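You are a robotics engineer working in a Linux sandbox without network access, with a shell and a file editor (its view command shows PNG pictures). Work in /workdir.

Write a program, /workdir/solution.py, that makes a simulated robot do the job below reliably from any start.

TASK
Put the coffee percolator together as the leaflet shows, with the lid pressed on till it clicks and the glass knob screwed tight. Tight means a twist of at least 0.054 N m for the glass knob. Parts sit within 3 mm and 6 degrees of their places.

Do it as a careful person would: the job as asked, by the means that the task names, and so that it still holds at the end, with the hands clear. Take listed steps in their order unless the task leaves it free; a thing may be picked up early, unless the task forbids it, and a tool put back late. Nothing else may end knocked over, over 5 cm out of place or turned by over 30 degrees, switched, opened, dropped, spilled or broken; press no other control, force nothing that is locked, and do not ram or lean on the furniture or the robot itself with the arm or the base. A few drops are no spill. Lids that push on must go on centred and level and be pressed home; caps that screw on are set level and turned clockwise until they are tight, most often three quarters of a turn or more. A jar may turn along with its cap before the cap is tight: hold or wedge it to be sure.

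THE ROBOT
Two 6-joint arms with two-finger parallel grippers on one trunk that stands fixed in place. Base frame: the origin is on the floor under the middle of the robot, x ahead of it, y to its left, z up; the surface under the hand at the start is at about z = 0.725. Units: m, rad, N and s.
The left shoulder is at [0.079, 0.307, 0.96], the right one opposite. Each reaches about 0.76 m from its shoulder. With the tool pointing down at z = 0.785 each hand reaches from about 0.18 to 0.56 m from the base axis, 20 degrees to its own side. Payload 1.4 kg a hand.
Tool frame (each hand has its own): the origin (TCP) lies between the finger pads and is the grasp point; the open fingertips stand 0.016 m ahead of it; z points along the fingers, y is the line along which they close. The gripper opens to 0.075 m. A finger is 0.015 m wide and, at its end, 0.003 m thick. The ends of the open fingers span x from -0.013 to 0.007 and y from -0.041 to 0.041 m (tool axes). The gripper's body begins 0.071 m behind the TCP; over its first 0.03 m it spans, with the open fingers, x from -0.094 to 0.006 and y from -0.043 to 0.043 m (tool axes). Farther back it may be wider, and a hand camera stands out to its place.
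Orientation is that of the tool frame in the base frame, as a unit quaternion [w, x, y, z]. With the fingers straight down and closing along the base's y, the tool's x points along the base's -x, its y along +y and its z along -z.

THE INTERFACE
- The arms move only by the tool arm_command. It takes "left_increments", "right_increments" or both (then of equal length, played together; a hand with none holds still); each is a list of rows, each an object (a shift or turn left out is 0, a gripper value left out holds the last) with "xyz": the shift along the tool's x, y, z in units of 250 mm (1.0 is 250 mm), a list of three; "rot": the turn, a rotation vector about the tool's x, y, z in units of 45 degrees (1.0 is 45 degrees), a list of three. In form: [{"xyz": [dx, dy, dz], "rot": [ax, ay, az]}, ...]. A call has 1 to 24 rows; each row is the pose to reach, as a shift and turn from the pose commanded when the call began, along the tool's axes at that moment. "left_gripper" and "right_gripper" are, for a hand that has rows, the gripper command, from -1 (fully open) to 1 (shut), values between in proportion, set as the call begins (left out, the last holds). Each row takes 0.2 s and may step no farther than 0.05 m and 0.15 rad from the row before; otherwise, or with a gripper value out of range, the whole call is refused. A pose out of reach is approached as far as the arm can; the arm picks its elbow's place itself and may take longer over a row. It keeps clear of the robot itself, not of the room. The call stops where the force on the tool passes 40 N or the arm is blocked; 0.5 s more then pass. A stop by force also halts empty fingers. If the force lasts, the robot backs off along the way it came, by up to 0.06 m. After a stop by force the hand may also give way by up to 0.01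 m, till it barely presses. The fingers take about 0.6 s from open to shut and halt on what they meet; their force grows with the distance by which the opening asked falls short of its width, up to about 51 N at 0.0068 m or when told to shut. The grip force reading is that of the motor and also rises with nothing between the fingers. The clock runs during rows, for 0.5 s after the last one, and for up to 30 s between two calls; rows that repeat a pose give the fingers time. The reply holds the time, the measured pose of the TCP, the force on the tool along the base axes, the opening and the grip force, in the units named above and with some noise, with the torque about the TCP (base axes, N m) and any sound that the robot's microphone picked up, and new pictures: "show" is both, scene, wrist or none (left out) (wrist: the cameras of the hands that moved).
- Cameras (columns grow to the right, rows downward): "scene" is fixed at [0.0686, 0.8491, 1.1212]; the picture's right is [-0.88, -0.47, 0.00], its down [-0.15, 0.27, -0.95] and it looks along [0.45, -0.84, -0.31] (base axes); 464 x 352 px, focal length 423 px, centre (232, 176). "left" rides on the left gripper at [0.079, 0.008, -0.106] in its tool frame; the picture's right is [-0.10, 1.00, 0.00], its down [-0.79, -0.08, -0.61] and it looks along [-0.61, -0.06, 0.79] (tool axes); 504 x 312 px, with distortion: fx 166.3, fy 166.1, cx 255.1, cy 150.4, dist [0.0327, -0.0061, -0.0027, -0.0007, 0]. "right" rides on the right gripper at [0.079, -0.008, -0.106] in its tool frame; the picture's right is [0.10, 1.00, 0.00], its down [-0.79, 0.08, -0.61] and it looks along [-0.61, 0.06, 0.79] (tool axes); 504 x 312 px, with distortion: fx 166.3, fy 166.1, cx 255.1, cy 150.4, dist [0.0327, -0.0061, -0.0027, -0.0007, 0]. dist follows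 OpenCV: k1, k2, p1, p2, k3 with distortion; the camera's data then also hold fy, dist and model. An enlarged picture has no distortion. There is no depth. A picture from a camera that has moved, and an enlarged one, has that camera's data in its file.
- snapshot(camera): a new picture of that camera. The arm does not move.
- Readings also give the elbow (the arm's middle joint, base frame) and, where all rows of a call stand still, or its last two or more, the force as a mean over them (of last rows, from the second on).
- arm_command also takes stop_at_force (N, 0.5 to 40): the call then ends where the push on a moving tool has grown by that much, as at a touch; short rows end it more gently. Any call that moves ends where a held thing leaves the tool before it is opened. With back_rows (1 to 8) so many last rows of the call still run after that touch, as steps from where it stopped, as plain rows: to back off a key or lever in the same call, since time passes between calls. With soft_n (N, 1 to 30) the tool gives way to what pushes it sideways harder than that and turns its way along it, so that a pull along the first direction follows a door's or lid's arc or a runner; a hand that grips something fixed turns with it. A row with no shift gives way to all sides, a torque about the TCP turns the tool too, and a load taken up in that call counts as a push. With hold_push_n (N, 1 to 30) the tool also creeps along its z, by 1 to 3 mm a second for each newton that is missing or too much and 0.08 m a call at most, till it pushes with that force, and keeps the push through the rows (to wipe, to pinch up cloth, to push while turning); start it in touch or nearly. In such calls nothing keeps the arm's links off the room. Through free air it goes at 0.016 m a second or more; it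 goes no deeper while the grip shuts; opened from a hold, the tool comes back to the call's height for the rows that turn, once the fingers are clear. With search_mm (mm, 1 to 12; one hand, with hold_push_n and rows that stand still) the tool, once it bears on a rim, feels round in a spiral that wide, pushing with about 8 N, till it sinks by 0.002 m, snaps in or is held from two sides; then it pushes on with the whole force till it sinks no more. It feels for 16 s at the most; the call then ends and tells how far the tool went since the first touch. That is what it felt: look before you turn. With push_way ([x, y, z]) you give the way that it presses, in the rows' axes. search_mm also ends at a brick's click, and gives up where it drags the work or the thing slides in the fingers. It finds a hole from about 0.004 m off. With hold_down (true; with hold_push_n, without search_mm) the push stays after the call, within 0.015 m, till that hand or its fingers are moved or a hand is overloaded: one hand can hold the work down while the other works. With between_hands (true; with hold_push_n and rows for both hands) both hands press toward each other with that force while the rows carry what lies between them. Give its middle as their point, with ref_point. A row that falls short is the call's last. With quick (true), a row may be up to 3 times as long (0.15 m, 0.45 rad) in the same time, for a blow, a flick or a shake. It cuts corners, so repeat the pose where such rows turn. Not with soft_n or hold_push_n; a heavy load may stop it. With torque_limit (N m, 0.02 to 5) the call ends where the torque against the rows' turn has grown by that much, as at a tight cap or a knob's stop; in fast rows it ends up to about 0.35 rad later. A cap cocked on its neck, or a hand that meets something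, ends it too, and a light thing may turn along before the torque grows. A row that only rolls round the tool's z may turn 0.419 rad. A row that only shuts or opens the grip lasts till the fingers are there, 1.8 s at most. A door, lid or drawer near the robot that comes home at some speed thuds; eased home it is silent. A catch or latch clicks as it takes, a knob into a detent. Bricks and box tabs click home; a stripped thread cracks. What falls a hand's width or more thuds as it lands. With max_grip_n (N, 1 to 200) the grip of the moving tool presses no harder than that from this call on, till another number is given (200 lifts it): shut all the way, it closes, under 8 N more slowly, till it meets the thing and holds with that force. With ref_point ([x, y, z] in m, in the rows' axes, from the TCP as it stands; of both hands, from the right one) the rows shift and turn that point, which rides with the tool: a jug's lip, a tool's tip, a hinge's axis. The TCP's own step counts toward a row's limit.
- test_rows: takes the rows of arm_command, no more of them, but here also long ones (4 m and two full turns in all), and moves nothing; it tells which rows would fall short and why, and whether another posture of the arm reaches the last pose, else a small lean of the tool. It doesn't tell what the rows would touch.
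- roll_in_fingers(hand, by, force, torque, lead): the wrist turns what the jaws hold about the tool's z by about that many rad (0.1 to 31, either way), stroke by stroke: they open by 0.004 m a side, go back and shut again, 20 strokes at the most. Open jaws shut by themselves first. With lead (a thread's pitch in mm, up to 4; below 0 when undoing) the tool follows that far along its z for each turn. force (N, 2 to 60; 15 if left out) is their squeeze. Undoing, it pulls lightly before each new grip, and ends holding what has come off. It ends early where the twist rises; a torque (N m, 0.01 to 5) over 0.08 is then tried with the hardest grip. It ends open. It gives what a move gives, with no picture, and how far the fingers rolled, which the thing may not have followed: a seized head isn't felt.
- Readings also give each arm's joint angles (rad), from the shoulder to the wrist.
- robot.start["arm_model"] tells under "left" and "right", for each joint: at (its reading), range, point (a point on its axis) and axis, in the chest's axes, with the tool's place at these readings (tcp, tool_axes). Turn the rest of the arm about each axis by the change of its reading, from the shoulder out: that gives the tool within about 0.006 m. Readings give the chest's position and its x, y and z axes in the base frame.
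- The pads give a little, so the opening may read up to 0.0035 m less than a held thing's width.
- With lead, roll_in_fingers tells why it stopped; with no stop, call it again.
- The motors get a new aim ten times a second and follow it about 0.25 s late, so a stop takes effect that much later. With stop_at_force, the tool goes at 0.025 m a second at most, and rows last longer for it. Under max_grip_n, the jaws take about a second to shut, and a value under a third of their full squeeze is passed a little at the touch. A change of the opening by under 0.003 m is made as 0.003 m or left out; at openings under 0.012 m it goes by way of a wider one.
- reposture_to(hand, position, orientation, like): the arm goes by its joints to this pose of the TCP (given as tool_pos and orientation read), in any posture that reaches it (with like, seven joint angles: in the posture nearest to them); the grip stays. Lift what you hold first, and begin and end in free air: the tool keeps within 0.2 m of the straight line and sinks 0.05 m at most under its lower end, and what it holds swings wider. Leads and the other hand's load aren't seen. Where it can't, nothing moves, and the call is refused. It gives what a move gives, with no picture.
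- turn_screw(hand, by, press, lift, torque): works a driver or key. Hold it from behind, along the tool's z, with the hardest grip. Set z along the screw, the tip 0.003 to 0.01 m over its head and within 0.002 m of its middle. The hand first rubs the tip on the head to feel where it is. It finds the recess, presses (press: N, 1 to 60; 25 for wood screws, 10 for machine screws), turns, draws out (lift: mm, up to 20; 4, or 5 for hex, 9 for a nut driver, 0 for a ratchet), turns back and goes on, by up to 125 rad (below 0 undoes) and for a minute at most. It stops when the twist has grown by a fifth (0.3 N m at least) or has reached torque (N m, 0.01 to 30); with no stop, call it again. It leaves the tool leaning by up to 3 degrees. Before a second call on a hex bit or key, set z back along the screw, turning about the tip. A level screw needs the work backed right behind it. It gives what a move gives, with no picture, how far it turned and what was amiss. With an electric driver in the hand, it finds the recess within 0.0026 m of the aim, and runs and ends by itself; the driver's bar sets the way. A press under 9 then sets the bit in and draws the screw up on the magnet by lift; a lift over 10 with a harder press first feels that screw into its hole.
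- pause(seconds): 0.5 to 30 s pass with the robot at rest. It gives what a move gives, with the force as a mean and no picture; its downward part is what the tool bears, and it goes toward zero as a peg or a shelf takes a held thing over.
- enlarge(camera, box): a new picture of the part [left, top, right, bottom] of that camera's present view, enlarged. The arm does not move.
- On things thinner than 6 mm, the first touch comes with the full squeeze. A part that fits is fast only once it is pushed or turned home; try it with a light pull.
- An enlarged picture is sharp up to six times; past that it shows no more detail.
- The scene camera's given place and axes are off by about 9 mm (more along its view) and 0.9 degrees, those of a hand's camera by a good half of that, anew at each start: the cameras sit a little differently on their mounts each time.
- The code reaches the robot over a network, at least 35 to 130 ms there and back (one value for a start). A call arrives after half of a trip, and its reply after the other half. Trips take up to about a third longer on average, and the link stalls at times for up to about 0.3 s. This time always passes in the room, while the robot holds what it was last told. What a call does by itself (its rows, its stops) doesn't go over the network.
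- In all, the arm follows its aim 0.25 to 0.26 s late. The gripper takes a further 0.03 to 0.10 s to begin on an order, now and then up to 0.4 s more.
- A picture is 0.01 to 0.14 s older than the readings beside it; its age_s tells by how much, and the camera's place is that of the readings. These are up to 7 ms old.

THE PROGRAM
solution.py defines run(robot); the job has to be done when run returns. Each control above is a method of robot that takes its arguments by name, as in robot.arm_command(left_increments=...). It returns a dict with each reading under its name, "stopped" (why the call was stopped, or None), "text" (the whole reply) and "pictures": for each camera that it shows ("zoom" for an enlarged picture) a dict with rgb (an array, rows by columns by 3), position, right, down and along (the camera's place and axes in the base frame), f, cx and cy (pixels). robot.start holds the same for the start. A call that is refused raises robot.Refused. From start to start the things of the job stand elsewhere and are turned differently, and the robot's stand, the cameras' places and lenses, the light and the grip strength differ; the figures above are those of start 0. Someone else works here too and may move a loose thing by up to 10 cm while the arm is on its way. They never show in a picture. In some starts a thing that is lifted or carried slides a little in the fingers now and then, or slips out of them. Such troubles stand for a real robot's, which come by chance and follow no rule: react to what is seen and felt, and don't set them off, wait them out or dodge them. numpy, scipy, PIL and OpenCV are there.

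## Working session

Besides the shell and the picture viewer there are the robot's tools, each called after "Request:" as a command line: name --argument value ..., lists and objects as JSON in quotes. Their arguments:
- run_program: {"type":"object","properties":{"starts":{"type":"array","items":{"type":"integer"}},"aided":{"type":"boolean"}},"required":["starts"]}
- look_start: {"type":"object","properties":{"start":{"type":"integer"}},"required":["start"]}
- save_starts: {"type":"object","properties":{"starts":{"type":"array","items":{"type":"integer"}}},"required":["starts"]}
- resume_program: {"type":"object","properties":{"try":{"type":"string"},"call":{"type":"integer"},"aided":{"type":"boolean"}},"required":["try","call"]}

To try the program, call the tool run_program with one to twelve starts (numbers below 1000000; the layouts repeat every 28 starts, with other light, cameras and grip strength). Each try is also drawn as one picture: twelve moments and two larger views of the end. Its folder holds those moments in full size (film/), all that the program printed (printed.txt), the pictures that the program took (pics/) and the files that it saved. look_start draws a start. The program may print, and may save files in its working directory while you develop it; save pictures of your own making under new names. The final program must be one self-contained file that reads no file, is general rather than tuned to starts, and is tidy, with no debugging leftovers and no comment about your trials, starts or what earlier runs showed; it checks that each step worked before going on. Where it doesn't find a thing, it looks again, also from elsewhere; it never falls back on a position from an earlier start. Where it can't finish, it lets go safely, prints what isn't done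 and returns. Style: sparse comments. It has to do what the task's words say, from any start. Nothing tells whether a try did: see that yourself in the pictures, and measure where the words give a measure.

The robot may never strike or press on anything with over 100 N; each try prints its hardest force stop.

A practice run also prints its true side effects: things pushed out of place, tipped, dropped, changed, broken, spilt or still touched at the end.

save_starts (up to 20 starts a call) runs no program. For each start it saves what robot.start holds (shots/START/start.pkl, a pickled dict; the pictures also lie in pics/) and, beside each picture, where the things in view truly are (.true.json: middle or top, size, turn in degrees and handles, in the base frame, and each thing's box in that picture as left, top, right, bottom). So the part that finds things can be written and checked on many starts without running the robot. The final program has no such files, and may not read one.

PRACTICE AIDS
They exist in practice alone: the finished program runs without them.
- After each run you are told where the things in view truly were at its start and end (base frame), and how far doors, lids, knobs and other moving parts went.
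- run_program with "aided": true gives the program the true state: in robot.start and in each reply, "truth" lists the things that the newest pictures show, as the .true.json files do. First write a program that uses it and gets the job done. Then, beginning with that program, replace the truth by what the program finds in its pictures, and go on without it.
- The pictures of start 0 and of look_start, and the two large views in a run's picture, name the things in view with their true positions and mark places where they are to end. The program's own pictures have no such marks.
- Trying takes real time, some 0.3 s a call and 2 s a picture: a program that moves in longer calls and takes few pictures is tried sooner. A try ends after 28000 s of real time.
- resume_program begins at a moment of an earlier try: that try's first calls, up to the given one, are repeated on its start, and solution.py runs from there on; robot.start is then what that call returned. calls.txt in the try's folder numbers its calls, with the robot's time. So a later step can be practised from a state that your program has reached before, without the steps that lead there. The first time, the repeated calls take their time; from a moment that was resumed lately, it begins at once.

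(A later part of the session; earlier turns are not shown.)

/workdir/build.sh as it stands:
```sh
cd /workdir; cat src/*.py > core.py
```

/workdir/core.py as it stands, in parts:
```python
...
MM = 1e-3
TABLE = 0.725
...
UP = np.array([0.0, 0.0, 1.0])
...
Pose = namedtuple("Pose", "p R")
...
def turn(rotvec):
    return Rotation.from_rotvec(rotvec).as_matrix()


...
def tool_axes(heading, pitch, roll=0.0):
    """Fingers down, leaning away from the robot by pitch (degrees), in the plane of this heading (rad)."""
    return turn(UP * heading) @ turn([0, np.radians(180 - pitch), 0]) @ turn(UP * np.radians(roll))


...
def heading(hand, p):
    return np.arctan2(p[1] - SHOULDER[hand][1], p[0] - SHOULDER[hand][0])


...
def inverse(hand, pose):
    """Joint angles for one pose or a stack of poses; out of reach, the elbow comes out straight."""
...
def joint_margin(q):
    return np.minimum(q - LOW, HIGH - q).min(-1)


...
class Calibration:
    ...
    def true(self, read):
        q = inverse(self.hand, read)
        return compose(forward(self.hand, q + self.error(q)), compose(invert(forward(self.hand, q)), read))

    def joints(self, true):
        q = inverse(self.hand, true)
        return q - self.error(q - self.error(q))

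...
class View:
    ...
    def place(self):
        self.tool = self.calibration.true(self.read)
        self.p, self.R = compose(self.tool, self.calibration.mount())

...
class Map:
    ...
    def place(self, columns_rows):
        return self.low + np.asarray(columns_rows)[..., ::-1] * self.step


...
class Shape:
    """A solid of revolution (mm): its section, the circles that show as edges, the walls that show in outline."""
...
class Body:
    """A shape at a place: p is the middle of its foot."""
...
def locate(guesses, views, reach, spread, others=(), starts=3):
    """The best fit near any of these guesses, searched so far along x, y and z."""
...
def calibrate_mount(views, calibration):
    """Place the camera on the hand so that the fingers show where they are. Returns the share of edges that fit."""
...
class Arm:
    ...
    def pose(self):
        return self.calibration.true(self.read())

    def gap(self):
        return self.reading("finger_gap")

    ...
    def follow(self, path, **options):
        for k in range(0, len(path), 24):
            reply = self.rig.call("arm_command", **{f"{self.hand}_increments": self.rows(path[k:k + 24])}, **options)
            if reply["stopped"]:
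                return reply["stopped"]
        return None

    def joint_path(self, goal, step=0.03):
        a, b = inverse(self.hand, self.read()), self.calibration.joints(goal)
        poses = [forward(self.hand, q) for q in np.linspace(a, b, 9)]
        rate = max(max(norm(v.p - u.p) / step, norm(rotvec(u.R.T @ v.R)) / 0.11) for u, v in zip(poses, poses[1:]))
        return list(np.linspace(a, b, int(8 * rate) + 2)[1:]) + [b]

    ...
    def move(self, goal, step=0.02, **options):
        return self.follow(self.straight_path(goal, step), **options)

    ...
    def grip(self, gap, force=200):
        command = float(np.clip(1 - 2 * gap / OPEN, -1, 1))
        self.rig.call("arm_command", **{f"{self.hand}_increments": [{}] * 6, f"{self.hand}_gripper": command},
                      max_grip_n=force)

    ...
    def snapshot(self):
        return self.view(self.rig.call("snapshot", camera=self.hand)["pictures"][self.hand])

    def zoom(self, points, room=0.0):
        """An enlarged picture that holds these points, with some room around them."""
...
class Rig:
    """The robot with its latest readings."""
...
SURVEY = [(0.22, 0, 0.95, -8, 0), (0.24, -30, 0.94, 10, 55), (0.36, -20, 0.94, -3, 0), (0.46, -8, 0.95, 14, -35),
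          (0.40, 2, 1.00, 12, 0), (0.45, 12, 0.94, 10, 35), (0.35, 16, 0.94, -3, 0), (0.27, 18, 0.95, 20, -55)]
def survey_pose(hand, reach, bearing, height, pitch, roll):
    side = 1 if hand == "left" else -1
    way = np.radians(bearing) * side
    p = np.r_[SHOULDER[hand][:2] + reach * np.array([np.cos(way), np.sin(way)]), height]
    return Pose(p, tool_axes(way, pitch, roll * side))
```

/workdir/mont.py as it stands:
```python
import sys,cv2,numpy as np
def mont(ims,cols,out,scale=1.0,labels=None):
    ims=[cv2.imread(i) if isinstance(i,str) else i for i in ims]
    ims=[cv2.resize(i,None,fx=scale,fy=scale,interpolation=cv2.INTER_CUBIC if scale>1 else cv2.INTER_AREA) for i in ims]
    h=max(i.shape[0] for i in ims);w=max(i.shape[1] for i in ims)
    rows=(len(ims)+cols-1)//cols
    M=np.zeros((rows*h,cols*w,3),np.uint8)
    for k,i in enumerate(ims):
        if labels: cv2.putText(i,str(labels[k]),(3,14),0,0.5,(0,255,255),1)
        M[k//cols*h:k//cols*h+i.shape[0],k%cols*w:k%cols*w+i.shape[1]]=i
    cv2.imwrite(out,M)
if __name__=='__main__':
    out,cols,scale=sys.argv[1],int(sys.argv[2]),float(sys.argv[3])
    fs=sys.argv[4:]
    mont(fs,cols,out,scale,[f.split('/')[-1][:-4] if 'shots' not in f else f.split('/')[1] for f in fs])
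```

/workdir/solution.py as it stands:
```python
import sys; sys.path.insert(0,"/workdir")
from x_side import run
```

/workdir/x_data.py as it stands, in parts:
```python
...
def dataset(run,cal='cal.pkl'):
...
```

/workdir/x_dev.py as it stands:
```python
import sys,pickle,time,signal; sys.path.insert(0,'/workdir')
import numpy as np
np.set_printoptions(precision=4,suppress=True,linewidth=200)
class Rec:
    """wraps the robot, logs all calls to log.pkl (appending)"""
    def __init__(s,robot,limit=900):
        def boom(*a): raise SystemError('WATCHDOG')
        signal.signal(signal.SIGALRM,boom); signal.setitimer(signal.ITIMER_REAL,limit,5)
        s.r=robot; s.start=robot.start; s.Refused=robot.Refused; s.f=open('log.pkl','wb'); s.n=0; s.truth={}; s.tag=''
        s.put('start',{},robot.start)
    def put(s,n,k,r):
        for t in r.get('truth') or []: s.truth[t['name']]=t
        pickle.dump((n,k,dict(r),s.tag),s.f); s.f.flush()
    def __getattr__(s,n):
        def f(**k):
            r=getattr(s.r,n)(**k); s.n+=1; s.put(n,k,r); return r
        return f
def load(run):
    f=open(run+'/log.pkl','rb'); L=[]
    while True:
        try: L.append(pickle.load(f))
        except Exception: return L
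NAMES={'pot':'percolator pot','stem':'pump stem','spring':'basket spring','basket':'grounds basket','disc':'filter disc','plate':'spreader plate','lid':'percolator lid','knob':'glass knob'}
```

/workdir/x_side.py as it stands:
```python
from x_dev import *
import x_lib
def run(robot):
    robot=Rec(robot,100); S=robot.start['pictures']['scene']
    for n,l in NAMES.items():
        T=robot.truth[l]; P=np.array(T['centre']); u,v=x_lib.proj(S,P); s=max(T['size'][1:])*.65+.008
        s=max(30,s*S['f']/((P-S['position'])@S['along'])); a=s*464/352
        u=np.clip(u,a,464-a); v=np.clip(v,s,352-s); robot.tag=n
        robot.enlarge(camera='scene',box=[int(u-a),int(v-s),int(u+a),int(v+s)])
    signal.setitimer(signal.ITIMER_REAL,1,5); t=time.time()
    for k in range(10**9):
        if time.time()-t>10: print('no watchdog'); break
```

View /workdir/v/a.png

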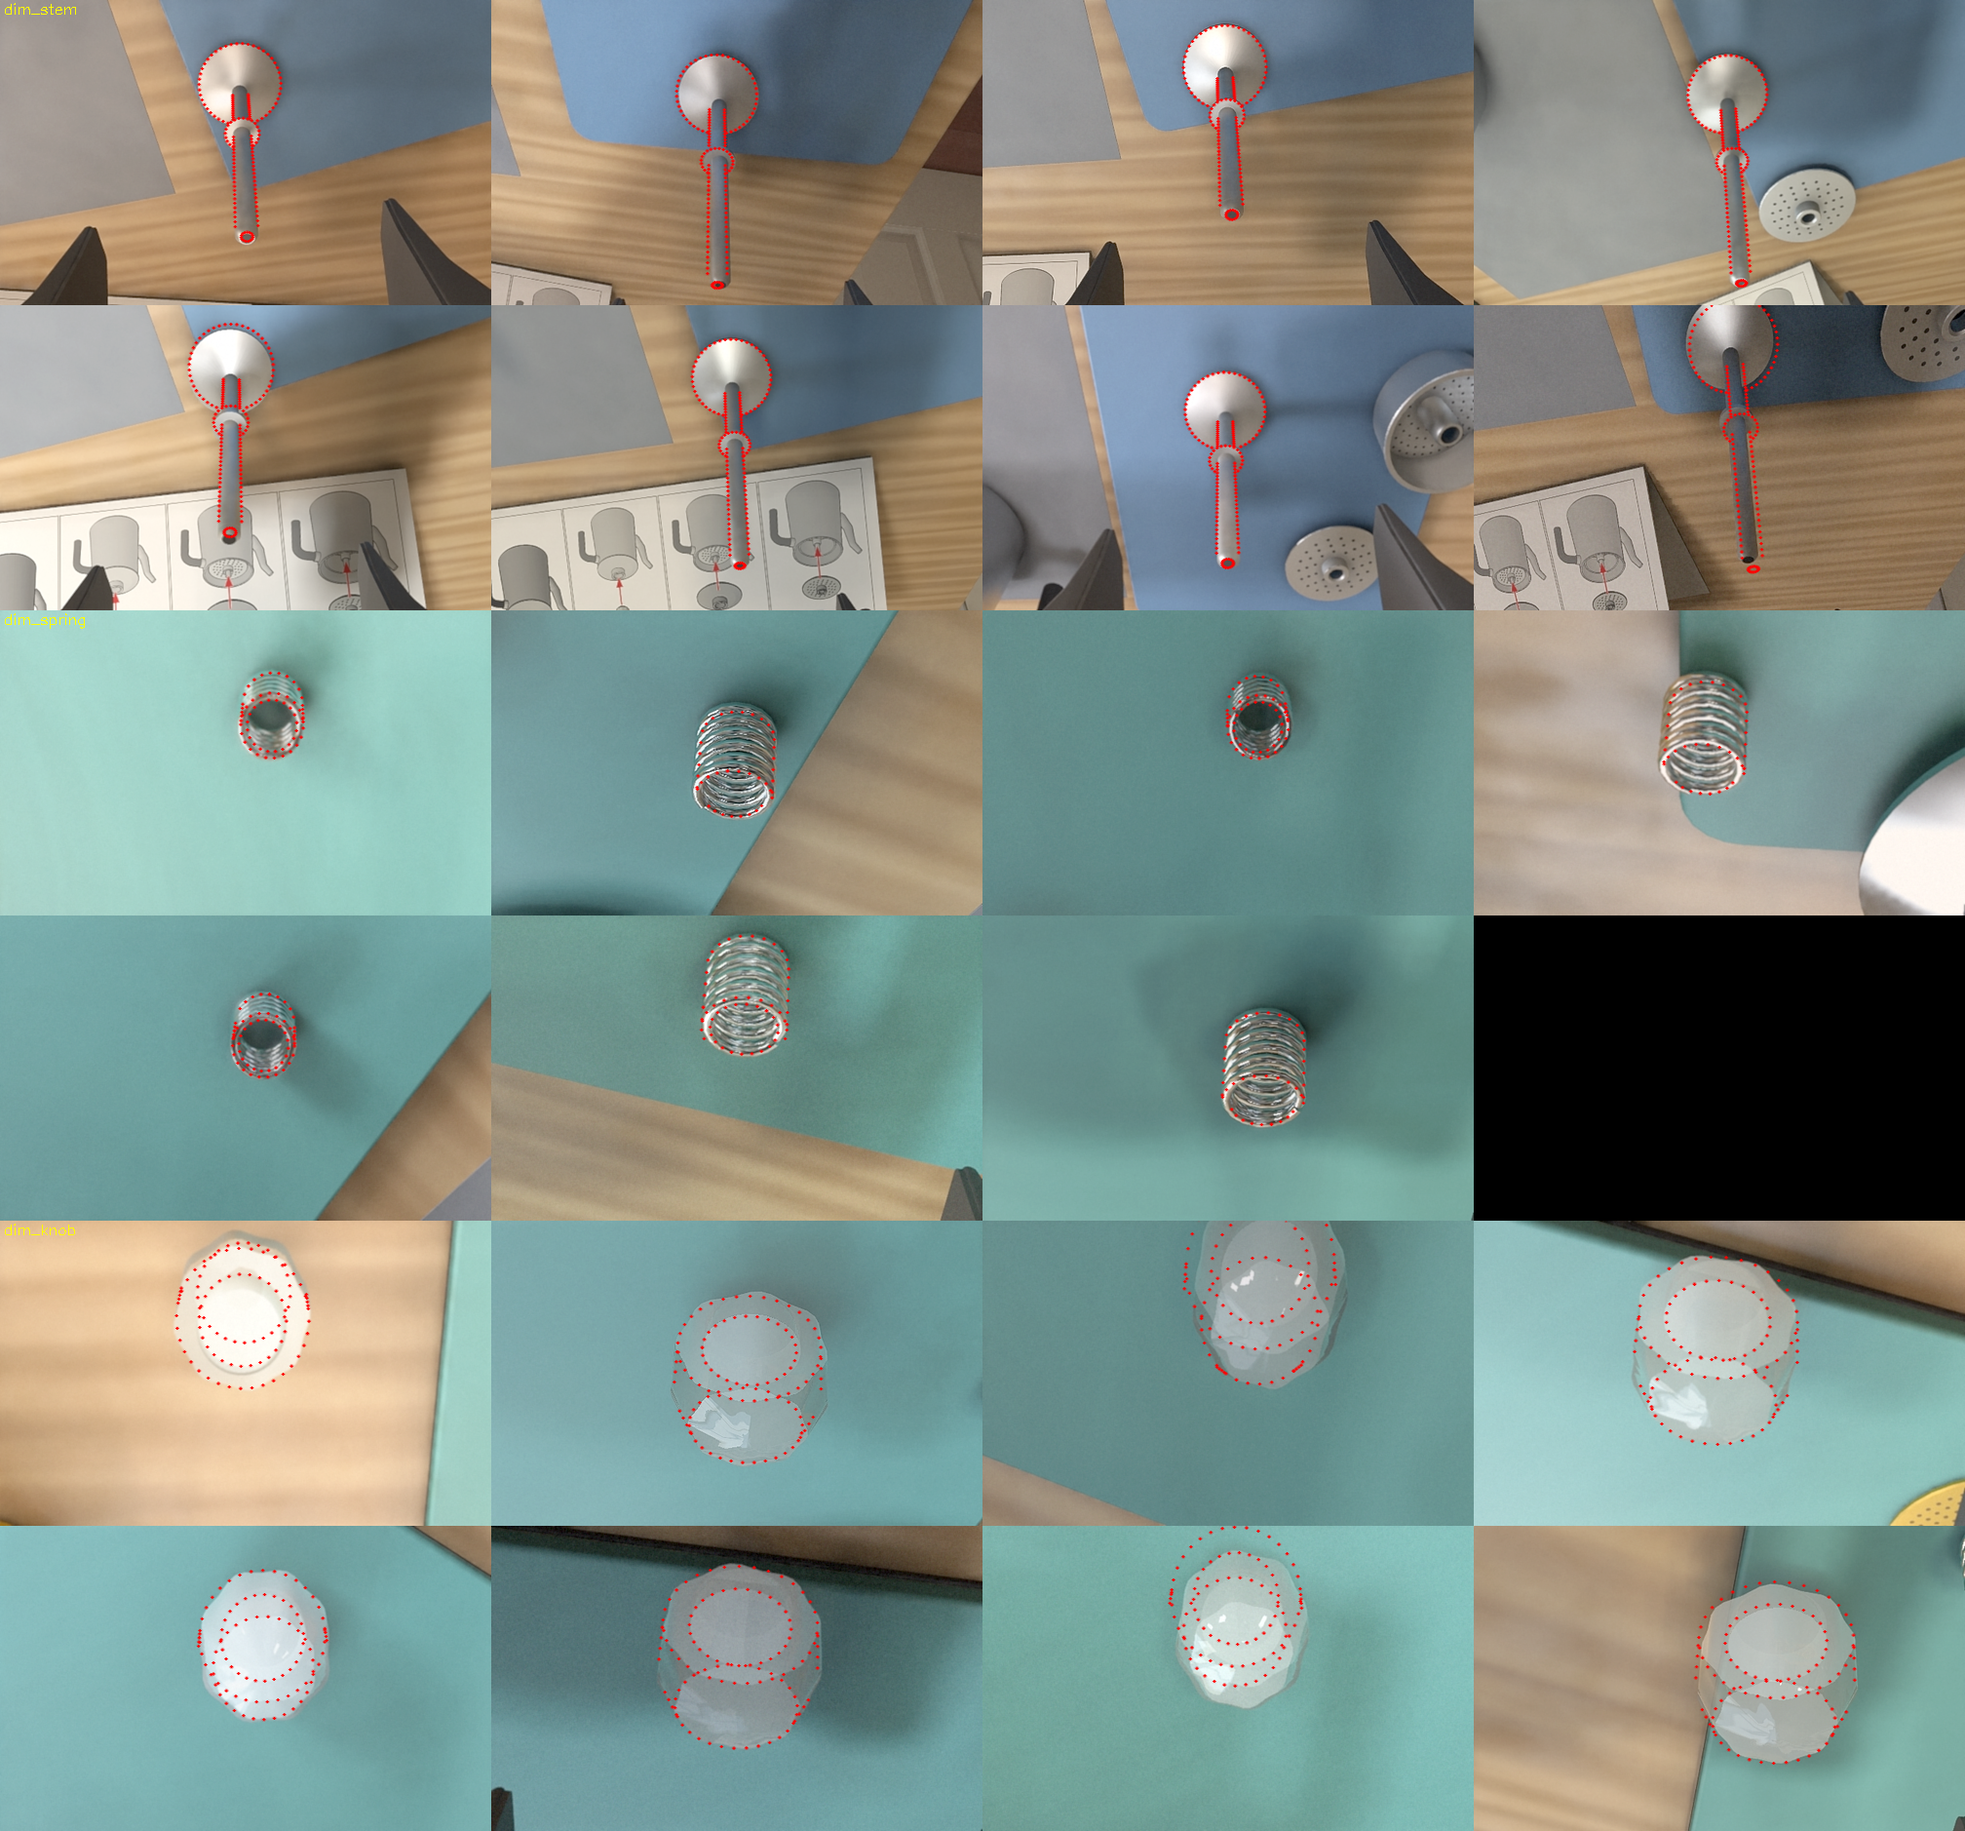

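View /workdir/v/b.png

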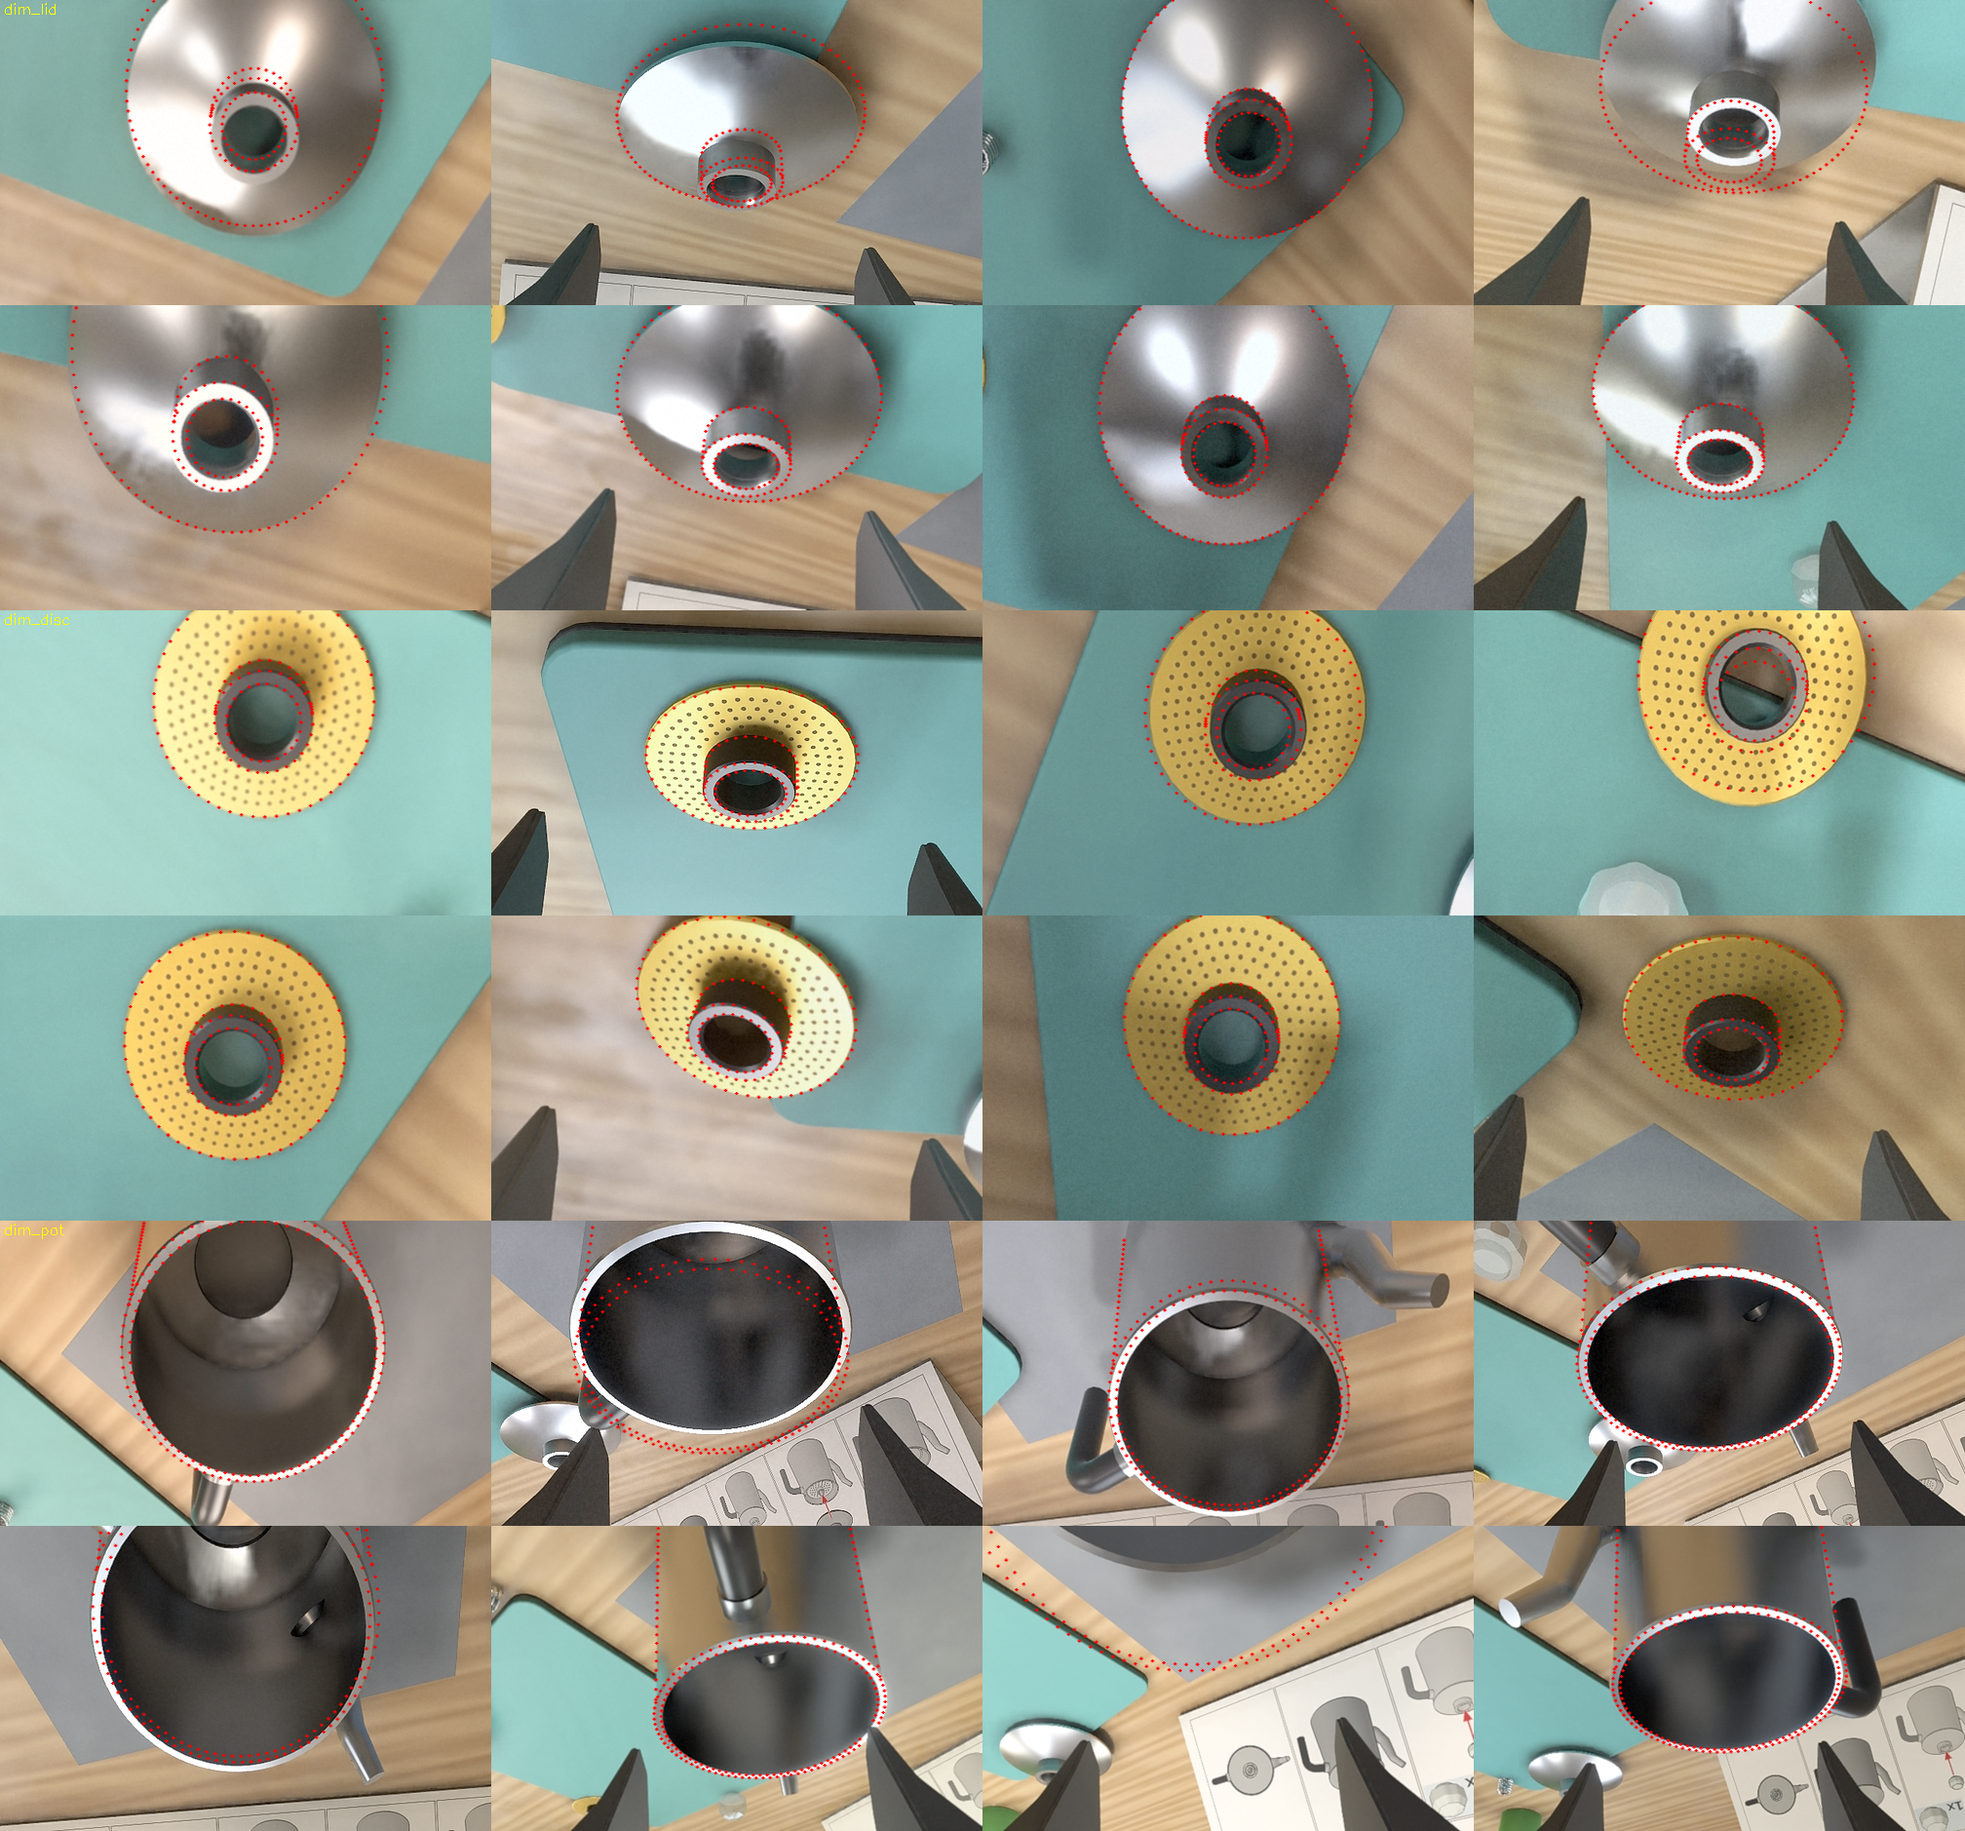

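```bash
cd /workdir; export OMP_NUM_THREADS=1; cat > src/c2_parts.py <<'E'


# ---------------------------------------------------------------- the parts

POT = Shape("pot", [(0, 0), (52.4, 0), (47.5, 132), (48.1, 132), (48.1, 135), (45.1, 135), (49.5, 5), (0, 5)],
            [(48.1, 135), (45.1, 135), (52.4, 0)], [(52.4, 2, 47.5, 130)])
STEM = Shape("pump stem", [(0, 0), (24, 0), (24, 1.5), (4.4, 11), (4.4, 58), (8.5, 58), (8.5, 60), (4.4, 60), (4.4, 139), (3.3, 142), (0, 142)],
             [(24.1, 1), (8.5, 59.8), (2.3, 142)], [(4.45, 13, 4.45, 56), (4.45, 62, 4.45, 138)])
SPRING = Shape("spring", [(5.6, 0), (7.1, 0), (7.1, 16), (5.6, 16)], [(7.1, 15), (5.6, 15), (7.1, 0.5)], [(7.1, 1, 7.1, 15)], blur=0.3)
BASKET = Shape("basket", [(5, 0), (31, 0), (33.9, 2.7), (34.9, 38), (35.9, 38), (35.9, 40), (33.2, 40), (32, 3), (7.5, 3), (7.5, 34), (6.6, 37), (5, 37)],
               [(35.9, 40), (33.2, 40), (33.9, 2.7), (6.6, 37), (5, 37)], [(33.9, 4, 34.9, 37)])
DISC = Shape("filter disc", [(9.4, 0), (28.4, 0), (28.4, 2.4), (12.3, 2.4), (12.3, 11), (9.4, 11)],
             [(28.4, 1.9), (12.3, 2.4), (12.3, 11), (9.4, 11)], [(12.3, 3, 12.3, 10)])
PLATE = Shape("spreader plate", [(5.2, 0), (31, 0), (31, 5), (37.4, 5), (37.4, 6.9), (8.9, 6.9), (8.9, 18), (6.5, 18), (5.2, 16.4)],
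              [(37.4, 6.9), (8.9, 18), (5.2, 16.4), (8.9, 6.9)], [(8.9, 8, 8.9, 17)])
LID = Shape("lid", [(11.5, 18), (42, 6), (42, 0), (44.5, 0), (44.5, 6.3), (49.5, 6.3), (49.5, 8.3), (15.9, 20), (15.9, 33), (11.5, 33)],
            [(49.5, 8.3), (15.9, 33), (11.5, 33), (15.9, 20)], [(15.9, 21, 15.9, 32)])
KNOB = Shape("glass knob", [(0, 0), (10, 0), (10, 7), (15.4, 7), (15.3, 20), (11.5, 28), (5, 31), (0, 31)],
             [(10.1, 7), (15.4, 7), (11.5, 27.8)], [(15.4, 8, 15.3, 20), (15.3, 20, 11.5, 27.8)], blur=0.5, clear=True)
E
./build.sh; cat > x_hys.py <<'E'
from x_dev import *
from core import *
def run(robot):
    robot=Rec(robot,600); rig=Rig(robot); a=rig.arms['left']; h='left'
    for k,g in ((0,.06),(2,.025),(6,.045)):
        a.follow(a.joint_path(survey_pose(h,*SURVEY[k]))); robot.tag='finger'
        a.grip(g); t=a.pose(); g=a.gap()/2
        a.zoom(t.p+np.array([[0,g,.016],[0,-g,.016],[-.02,0,-.01]])@t.R.T,.02)
    a.grip(.075); a.snapshot()
    T=robot.truth[NAMES['pot']]; c=np.r_[T['centre'][:2],.86]; way=heading(h,c); d=np.array([np.cos(way),np.sin(way),0]); s=np.cross(UP,d)
    def go(p,pit,roll,tag):
        g=Pose(p,tool_axes(way,pit,roll))
        if joint_margin(a.calibration.joints(g))<.02: print('skip',tag); return
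        a.move(g); a.move(g); robot.tag=tag; a.zoom(c,.075)
    p=c+UP*.06-d*.03
    a.follow(a.joint_path(Pose(p,tool_axes(way,25))))
    for k,off in enumerate((0,10,0,-10,0,2,0,-2,0)): go(p+s*off*MM,25,0,f'side{off}')
    for k,off in enumerate((10,0,-10,0,2,0)): go(p+d*off*MM,25,0,f'out{off}')
    for pit in (35,25,18,12,6,0,-6,-12,-18,-6,6,18,25): go(p-d*max(0,18-pit)*.001,pit,0,f'pitch{pit}')
    for roll in (15,40,80,15,0,-15,-40,-80,-15,0): go(p,25,roll,f'roll{roll}')
E
echo 'from x_hys import run' > /tmp/s.py; (echo "import sys; sys.path.insert(0,'/workdir')"; cat /tmp/s.py) > solution.py; python3 - <<'E'
import json,glob
for s in range(14):
    for f in glob.glob(f'shots/{s}/pics/*.true.json')+glob.glob(f'shots/{s}/*.true.json'):
        J=json.load(open(f)); J=J if isinstance(J,list) else J.get('things',J)
        t=[x for x in J if x['name']=='percolator pot']
        if t: c=t[0]['centre']; print(s,c,round(((c[0]-.06)**2+(c[1]-.3)**2)**.5,3)); break
E
```

```text
0 [0.386, 0.041, 0.792] 0.416
1 [0.523, 0.081, 0.792] 0.512
2 [0.541, 0.194, 0.792] 0.493
3 [0.325, 0.09, 0.792] 0.338
4 [0.571, 0.226, 0.792] 0.516
5 [0.437, 0.166, 0.792] 0.4
6 [0.419, 0.033, 0.792] 0.447
7 [0.478, 0.042, 0.792] 0.491
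8 [0.458, 0.106, 0.792] 0.443
9 [0.519, 0.12, 0.792] 0.493
10 [0.502, 0.157, 0.792] 0.465
11 [0.515, 0.112, 0.792] 0.492
12 [0.427, 0.129, 0.792] 0.405
13 [0.456, 0.217, 0.792] 0.405
```

Request:
run_program --starts '[31,33,40,29]' --aided true

```text
start 31: the program ran to its end; ended at 90 s after 126 calls; force stops 0; side effects: none; picture: runs/009_start31/film.png
truly, at the start (base frame, m): percolator pot middle [0.325, 0.09, 0.792], turned 173.0 degrees; pump stem middle [0.484, 0.31, 0.804], turned -48.0 degrees; basket spring middle [0.228, -0.253, 0.741], turned -34.0 degrees; grounds basket middle [0.244, 0.314, 0.753], turned 23.0 degrees; filter disc middle [0.35, -0.276, 0.737], turned -172.0 degrees; spreader plate middle [0.37, 0.469, 0.74], turned 142.0 degrees; percolator lid middle [0.446, -0.101, 0.749], turned -117.0 degrees; glass knob middle [0.267, -0.006, 0.74], turned -30.0 degrees; blue prep board middle [0.361, 0.347, 0.729], turned -82.0 degrees; teal prep board middle [0.347, -0.16, 0.729], turned -85.0 degrees; yellow beaker middle [0.485, -0.4, 0.769], turned -90.0 degrees; green beaker middle [0.58, -0.355, 0.769], turned -90.0 degrees; yellow beaker lid middle [0.475, -0.505, 0.735], turned -90.0 degrees
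truly, at the end (base frame, m): percolator pot middle [0.325, 0.09, 0.792], turned 173.0 degrees; pump stem middle [0.484, 0.31, 0.804], turned -48.0 degrees; basket spring middle [0.228, -0.253, 0.741], turned -34.0 degrees; grounds basket middle [0.244, 0.314, 0.753], turned 23.0 degrees; filter disc middle [0.35, -0.276, 0.737], turned -172.0 degrees; spreader plate middle [0.37, 0.469, 0.74], turned 142.0 degrees; percolator lid middle [0.446, -0.101, 0.749], turned -117.0 degrees; glass knob middle [0.267, -0.006, 0.74], turned -30.0 degrees; teal prep board middle [0.347, -0.16, 0.729], turned -85.0 degrees; blue prep board middle [0.361, 0.347, 0.729], turned -82.0 degrees; yellow beaker middle [0.485, -0.4, 0.769], turned -90.0 degrees; green beaker middle [0.58, -0.355, 0.769], turned -90.0 degrees; yellow beaker lid middle [0.475, -0.505, 0.735], turned -90.0 degrees; percolator leaflet middle [0.714, -0.019, 0.858], turned -91.0 degrees

start 33: the program ran to its end; ended at 100 s after 123 calls; force stops 0; side effects: none; picture: runs/009_start33/film.png
truly, at the start (base frame, m): percolator pot middle [0.437, 0.166, 0.792], turned -78.0 degrees; pump stem middle [0.565, 0.361, 0.804], turned -49.0 degrees; basket spring middle [0.355, -0.017, 0.741], turned 16.0 degrees; grounds basket middle [0.42, 0.369, 0.753], turned -23.0 degrees; filter disc middle [0.457, -0.041, 0.738], turned -54.0 degrees; spreader plate middle [0.477, 0.485, 0.742], turned 143.0 degrees; percolator lid middle [0.602, -0.01, 0.749], turned 110.0 degrees; glass knob middle [0.568, -0.161, 0.748], turned -126.0 degrees; teal prep board middle [0.487, -0.102, 0.729], turned -84.0 degrees; blue prep board middle [0.519, 0.438, 0.729], turned -91.0 degrees
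truly, at the end (base frame, m): percolator pot middle [0.437, 0.166, 0.792], turned -78.0 degrees; pump stem middle [0.565, 0.361, 0.804], turned -49.0 degrees; basket spring middle [0.355, -0.017, 0.741], turned 16.0 degrees; grounds basket middle [0.42, 0.369, 0.753], turned -23.0 degrees; filter disc middle [0.457, -0.041, 0.738], turned -54.0 degrees; spreader plate middle [0.477, 0.485, 0.742], turned 143.0 degrees; percolator lid middle [0.602, -0.01, 0.749], turned 110.0 degrees; glass knob middle [0.568, -0.161, 0.748], turned -126.0 degrees; teal prep board middle [0.487, -0.102, 0.729], turned -84.0 degrees; blue prep board middle [0.519, 0.438, 0.729], turned -91.0 degrees; percolator leaflet middle [0.836, 0.179, 0.858], turned -100.0 degrees
skip pitch-18

start 40: the program ran to its end; ended at 92 s after 123 calls; force stops 0; side effects: none; picture: runs/009_start40/film.png
truly, at the start (base frame, m): percolator pot middle [0.427, 0.129, 0.792], turned 166.0 degrees; pump stem middle [0.725, 0.359, 0.739], turned 99.0 degrees; basket spring middle [0.625, -0.126, 0.741], turned 77.0 degrees; grounds basket middle [0.46, 0.268, 0.753], turned -60.0 degrees; filter disc middle [0.347, -0.031, 0.73], turned -138.0 degrees; spreader plate middle [0.537, 0.445, 0.742], turned -159.0 degrees; percolator lid middle [0.432, -0.228, 0.749], turned 97.0 degrees; glass knob middle [0.529, -0.143, 0.748], turned 101.0 degrees; teal prep board middle [0.522, -0.159, 0.729], turned -86.0 degrees; blue prep board middle [0.478, 0.37, 0.729], turned -85.0 degrees; yellow beaker middle [0.585, -0.4, 0.769], turned -90.0 degrees
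truly, at the end (base frame, m): percolator pot middle [0.427, 0.129, 0.792], turned 166.0 degrees; pump stem middle [0.725, 0.359, 0.739], turned 99.0 degrees; basket spring middle [0.625, -0.126, 0.741], turned 77.0 degrees; grounds basket middle [0.46, 0.268, 0.753], turned -60.0 degrees; filter disc middle [0.347, -0.031, 0.73], turned -138.0 degrees; spreader plate middle [0.537, 0.445, 0.742], turned -159.0 degrees; percolator lid middle [0.432, -0.228, 0.749], turned 97.0 degrees; glass knob middle [0.529, -0.143, 0.748], turned 101.0 degrees; blue prep board middle [0.478, 0.37, 0.729], turned -85.0 degrees; teal prep board middle [0.522, -0.159, 0.729], turned -86.0 degrees; percolator leaflet middle [0.843, 0.135, 0.858], turned -102.0 degrees; yellow beaker middle [0.585, -0.4, 0.769], turned -90.0 degrees
skip pitch-18

start 29: the program ran to its end; ended at 81 s after 111 calls; force stops 0; side effects: none; picture: runs/009_start29/film.png
truly, at the start (base frame, m): percolator pot middle [0.523, 0.08, 0.792], turned -74.0 degrees; pump stem middle [0.781, 0.305, 0.739], turned -122.0 degrees; basket spring middle [0.525, -0.147, 0.741], turned -34.0 degrees; grounds basket middle [0.411, 0.32, 0.753], turned 70.0 degrees; filter disc middle [0.382, -0.305, 0.738], turned 90.0 degrees; spreader plate middle [0.549, 0.442, 0.741], turned -41.0 degrees; percolator lid middle [0.643, -0.143, 0.747], turned 9.0 degrees; glass knob middle [0.526, -0.209, 0.748], turned -149.0 degrees; teal prep board middle [0.492, -0.242, 0.729], turned -88.0 degrees; blue prep board middle [0.525, 0.325, 0.729], turned -88.0 degrees; yellow beaker middle [0.635, -0.45, 0.769], turned -90.0 degrees
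truly, at the end (base frame, m): percolator pot middle [0.523, 0.08, 0.792], turned -74.0 degrees; pump stem middle [0.781, 0.305, 0.739], turned -122.0 degrees; basket spring middle [0.525, -0.147, 0.741], turned -34.0 degrees; grounds basket middle [0.411, 0.32, 0.753], turned 70.0 degrees; filter disc middle [0.382, -0.305, 0.738], turned 90.0 degrees; spreader plate middle [0.549, 0.442, 0.741], turned -41.0 degrees; percolator lid middle [0.643, -0.143, 0.747], turned 9.0 degrees; glass knob middle [0.526, -0.209, 0.748], turned -149.0 degrees; blue prep board middle [0.525, 0.325, 0.729], turned -88.0 degrees; teal prep board middle [0.492, -0.242, 0.729], turned -88.0 degrees; percolator leaflet middle [0.867, -0.027, 0.858], turned -77.0 degrees; yellow beaker middle [0.635, -0.45, 0.769], turned -90.0 degrees
skip pitch0
skip pitch-6
skip pitch-12
skip pitch-18
skip pitch-6
```

```bash
cd /workdir; export OMP_NUM_THREADS=1; cat > x_t5.py <<'E'
from x_data import *
for r in sys.argv[1:]:
    rig,V=dataset(r,None); cal=rig.arms['left'].calibration
    print(r,calibrate_mount([v for v in V if v.tag=='finger'],cal),cal.values[9:]*1000); out=[]; last=None
    for v in V:
        if v.tag=='finger': continue
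        v.place(); g=Body(POT,np.r_[v.truth['pot']['centre'][:2],TABLE])
        b=locate([last or g],[v],(.025,.025,.012) if last is None else (.01,.01,.006),(.02,.02,.01,4)); last=Body(POT,b.top-UP*.135)
        way=heading('left',g.p); M=turn(UP*way); q=inverse('left',v.read)
        print(f'{v.tag:9s}',((b.top-g.top)@M*1000).round(1),np.degrees(b.axis@M)[:2].round(1),round(b.score,2),np.degrees(q).round(0))
        out.append((v.tag,v.read,b.top,b.axis))
E
timeout 500 python3 x_t5.py runs/009_start31 runs/009_start40
```

```text
runs/009_start31 0.8362146322960262 [ 2.5903  4.7272  6.4287 -6.5527 -0.4692  3.5765]
side0     [ 3.3 -3.1  0.2] [-1.  -0.5] 0.9 [-39.  -5. 123.  36.  90.  -0.]
side10    [ 3.1 -3.9 -0.4] [-1.1 -0.7] 0.9 [-37.  -4. 122.  36.  89.   2.]
side0     [ 3.4 -4.  -0. ] [-1.1 -0.5] 0.89 [-39.  -4. 122.  36.  90.  -0.]
side-10   [ 3.7 -4.3  0.2] [-1.1 -0.5] 0.9 [-41.  -4. 122.  36.  91.  -2.]
side0     [ 3.5 -2.9 -0.4] [-1.  -0.5] 0.9 [-38.  -4. 122.  36.  90.   0.]
side2     [ 3.6 -2.7 -0.3] [-1.1 -0.6] 0.89 [-38.  -4. 122.  36.  90.   0.]
side0     [ 3.5 -4.1 -0.3] [-1.1 -0.5] 0.89 [-39.  -4. 123.  36.  90.  -0.]
side-2    [ 3.4 -4.2 -0.1] [-1.1 -0.6] 0.9 [-39.  -4. 122.  36.  90.  -0.]
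side0     [ 3.2 -4.5 -0.4] [-1.  -0.5] 0.91 [-39.  -4. 122.  36.  91.  -0.]
out10     [ 3.3 -3.1 -0.9] [-1.  -0.5] 0.89 [-38.  -1. 119.  36.  90.  -0.]
out0      [ 3.4 -4.4 -0. ] [-1.1 -0.6] 0.89 [-39.  -4. 122.  36.  90.  -0.]
out-10    [ 3.4 -3.4  0.1] [-1.1 -0.6] 0.91 [-39.  -6. 124.  36.  90.  -0.]
out0      [ 3.4 -3.  -0.3] [-1.  -0.5] 0.9 [-38.  -4. 122.  36.  90.   0.]
out2      [ 3.2 -4.  -0.4] [-1.  -0.6] 0.91 [-39.  -3. 121.  36.  90.  -0.]
out0      [ 3.4 -2.8 -0.2] [-1.1 -0.5] 0.9 [-38.  -4. 122.  36.  90.  -0.]
pitch35   [ 2.8 -3.5  1.2] [-1.1 -0.6] 0.92 [-39. -13. 133.  23.  90.   0.]
pitch25   [ 3.5 -4.2 -0.3] [-1.  -0.6] 0.89 [-39.  -4. 122.  36.  90.  -0.]
pitch18   [ 3.8 -4.3 -1.4] [-1.  -0.5] 0.88 [-39.   2. 115.  44.  90.  -0.]
pitch12   [ 3.7 -3.5 -1.8] [-0.9 -0.4] 0.87 [-38.   6. 110.  51.  90.  -0.]
pitch6    [ 3.8 -3.8 -2. ] [-1.  -0.3] 0.89 [-39.  10. 105.  57.  90.  -0.]
pitch0    [ 3.  -4.  -3.1] [-0.9 -0.2] 0.88 [-39.  14. 101.  64.  90.  -0.]
pitch-6   [ 2.3 -5.2 -3.4] [-1.  -0.3] 0.87 [-39.  19.  97.  70.  90.  -0.]
pitch-12  [ 1.7 -4.7 -4.1] [-0.8 -0. ] 0.85 [-39.  23.  93.  75.  90.  -0.]
pitch-18  [ 1.6 -4.9 -4.9] [-1.1 -0. ] 0.79 [-38.  27.  89.  81.  90.  -0.]
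pitch-6   [ 2.3 -4.4 -3.7] [-0.9 -0.2] 0.87 [-39.  19.  97.  70.  90.  -0.]
pitch6    [ 4.  -4.5 -2.3] [-1.  -0.3] 0.9 [-39.  10. 105.  57.  90.  -0.]
pitch18   [ 3.8 -4.1 -1. ] [-1.1 -0.5] 0.89 [-39.   2. 115.  44.  90.  -0.]
pitch25   [ 3.5 -4.  -0.1] [-1.1 -0.6] 0.9 [-39.  -4. 122.  36.  90.  -0.]
roll15    [ 3.5 -3.4 -0. ] [-1.  -0.5] 0.89 [-41.  -4. 123.  36.  91.  13.]
roll40    [ 3.9 -5.2  0.9] [-1.2 -0.4] 0.87 [-45.  -6. 125.  35.  93.  34.]
roll80    [ 3.6 -6.1  2.2] [-1.2 -0.6] 0.82 [-49. -10. 131.  33.  95.  70.]
roll15    [ 3.9 -3.3  0.1] [-1.1 -0.4] 0.89 [-41.  -4. 122.  36.  91.  13.]
roll0     [ 3.2 -2.9 -0.1] [-1.1 -0.5] 0.91 [-39.  -4. 122.  35.  90.  -0.]
roll-15   [ 2.9 -3.1 -0.3] [-1.  -0.5] 0.89 [-36.  -4. 123.  36.  89. -13.]
roll-40   [ 2.9 -3.2 -0.4] [-0.9 -0.5] 0.92 [-32.  -6. 124.  35.  88. -35.]
roll-80   [ 1.8 -3.2  0.2] [-0.8 -0.3] 0.87 [-28. -10. 131.  33.  86. -71.]
roll-15   [ 3.  -4.  -0.4] [-1.  -0.6] 0.9 [-36.  -4. 122.  36.  89. -13.]
roll0     [ 3.1 -3.5 -0.3] [-1.1 -0.6] 0.89 [-39.  -4. 122.  36.  90.   0.]
runs/009_start40 0.8240664442407399 [-0.0887 -2.6929  6.8473 -6.5452  4.5864 -0.6843]
side0     [ 5.9 -5.5  1.6] [-2.5  0.4] 0.85 [-25.  10. 107.  37.  90.  -0.]
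side10    [ 5.5 -5.4  1. ] [-2.4  0.4] 0.83 [-23.  10. 107.  36.  89.   2.]
side0     [ 5.6 -6.9  1.2] [-2.4  0.4] 0.84 [-25.  10. 107.  37.  90.  -0.]
side-10   [ 5.8 -6.2  1.6] [-2.5  0.5] 0.86 [-27.  10. 107.  37.  91.  -1.]
side0     [ 5.6 -6.8  1.2] [-2.4  0.5] 0.84 [-25.  10. 107.  37.  90.   0.]
side2     [ 5.7 -4.9  1.1] [-2.4  0.4] 0.83 [-25.  10. 107.  37.  90.   1.]
side0     [ 5.9 -6.7  1.6] [-2.5  0.5] 0.84 [-25.  10. 107.  36.  90.   0.]
side-2    [ 5.5 -7.1  1.2] [-2.4  0.4] 0.85 [-25.  10. 107.  37.  90.  -0.]
side0     [ 5.8 -5.   1. ] [-2.4  0.5] 0.85 [-25.  10. 107.  37.  90.   0.]
out10     [ 5.5 -7.1  0.3] [-2.4  0.4] 0.83 [-25.  12. 104.  37.  90.  -0.]
out0      [ 5.7 -4.9  1.6] [-2.5  0.4] 0.84 [-25.  10. 107.  37.  90.   0.]
out-10    [ 5.7 -6.   1.7] [-2.4  0.4] 0.83 [-25.   8. 109.  36.  90.   0.]
out0      [ 5.8 -6.3  0.9] [-2.4  0.4] 0.84 [-25.  10. 107.  37.  90.   0.]
out2      [ 5.5 -6.3  1. ] [-2.4  0.4] 0.83 [-25.  11. 106.  37.  90.   0.]
out0      [ 5.7 -6.2  1.1] [-2.4  0.4] 0.84 [-25.  10. 107.  37.  90.   0.]
pitch35   [ 5.1 -5.6  3.8] [-2.5  0.6] 0.86 [-25.   3. 119.  22.  90.  -0.]
pitch25   [ 5.7 -6.6  1.1] [-2.4  0.4] 0.84 [-25.  10. 107.  37.  90.   0.]
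pitch18   [ 5.8 -6.9 -0.7] [-2.5  0.3] 0.83 [-25.  16.  98.  47.  90.   0.]
pitch12   [ 6.2 -6.4 -2. ] [-2.4  0.2] 0.86 [-25.  20.  92.  55.  90.   0.]
pitch6    [ 5.8 -5.5 -3. ] [-2.3  0.1] 0.86 [-25.  25.  86.  62.  90.   0.]
pitch0    [ 5.4 -5.6 -3.9] [-2.3  0.1] 0.86 [-25.  29.  80.  70.  90.  -0.]
pitch-6   [ 3.9 -4.9 -5.3] [-2.1 -0.1] 0.87 [-25.  34.  74.  78.  90.   0.]
pitch-12  [ 3.3 -6.  -5.6] [-2.1 -0.2] 0.86 [-25.  38.  69.  84.  90.   0.]
pitch-6   [ 4.5 -5.7 -5. ] [-2.1 -0. ] 0.87 [-25.  34.  74.  77.  90.   0.]
pitch6    [ 6.  -4.7 -2.2] [-2.4  0.2] 0.87 [-25.  24.  86.  62.  90.  -0.]
pitch18   [ 5.7 -4.9 -0.6] [-2.5  0.4] 0.83 [-25.  16.  98.  46.  90.   0.]
pitch25   [ 5.6 -6.4  1.4] [-2.4  0.5] 0.85 [-25.  10. 107.  36.  90.  -0.]
roll15    [ 5.5 -7.2  1.6] [-2.4  0.5] 0.79 [-27.  10. 108.  36.  91.  13.]
roll40    [ 5.8 -7.5  2.8] [-2.5  0.6] 0.83 [-30.   9. 109.  36.  92.  36.]
roll80    [ 5.3 -6.8  4.7] [-2.4  0.5] 0.78 [-33.   5. 116.  33.  93.  73.]
roll15    [ 5.6 -5.1  1.6] [-2.5  0.5] 0.78 [-27.  10. 107.  37.  90.  13.]
roll0     [ 5.5 -6.5  1.6] [-2.5  0.5] 0.84 [-25.  10. 107.  37.  90.  -0.]
roll-15   [ 5.9 -5.4  1.3] [-2.5  0.3] 0.88 [-23.  10. 108.  36.  89. -13.]
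roll-40   [ 5.7 -5.4  2. ] [-2.5  0.1] 0.79 [-20.   8. 110.  35.  88. -36.]
roll-80   [ 5.5 -4.7  3.7] [-2.4  0.1] 0.77 [-17.   5. 117.  32.  87. -73.]
roll-15   [ 5.7 -6.7  1.3] [-2.5  0.3] 0.87 [-23.  10. 108.  36.  89. -13.]
roll0     [ 5.8 -5.7  1.4] [-2.5  0.4] 0.85 [-25.  10. 107.  37.  90.   0.]
```

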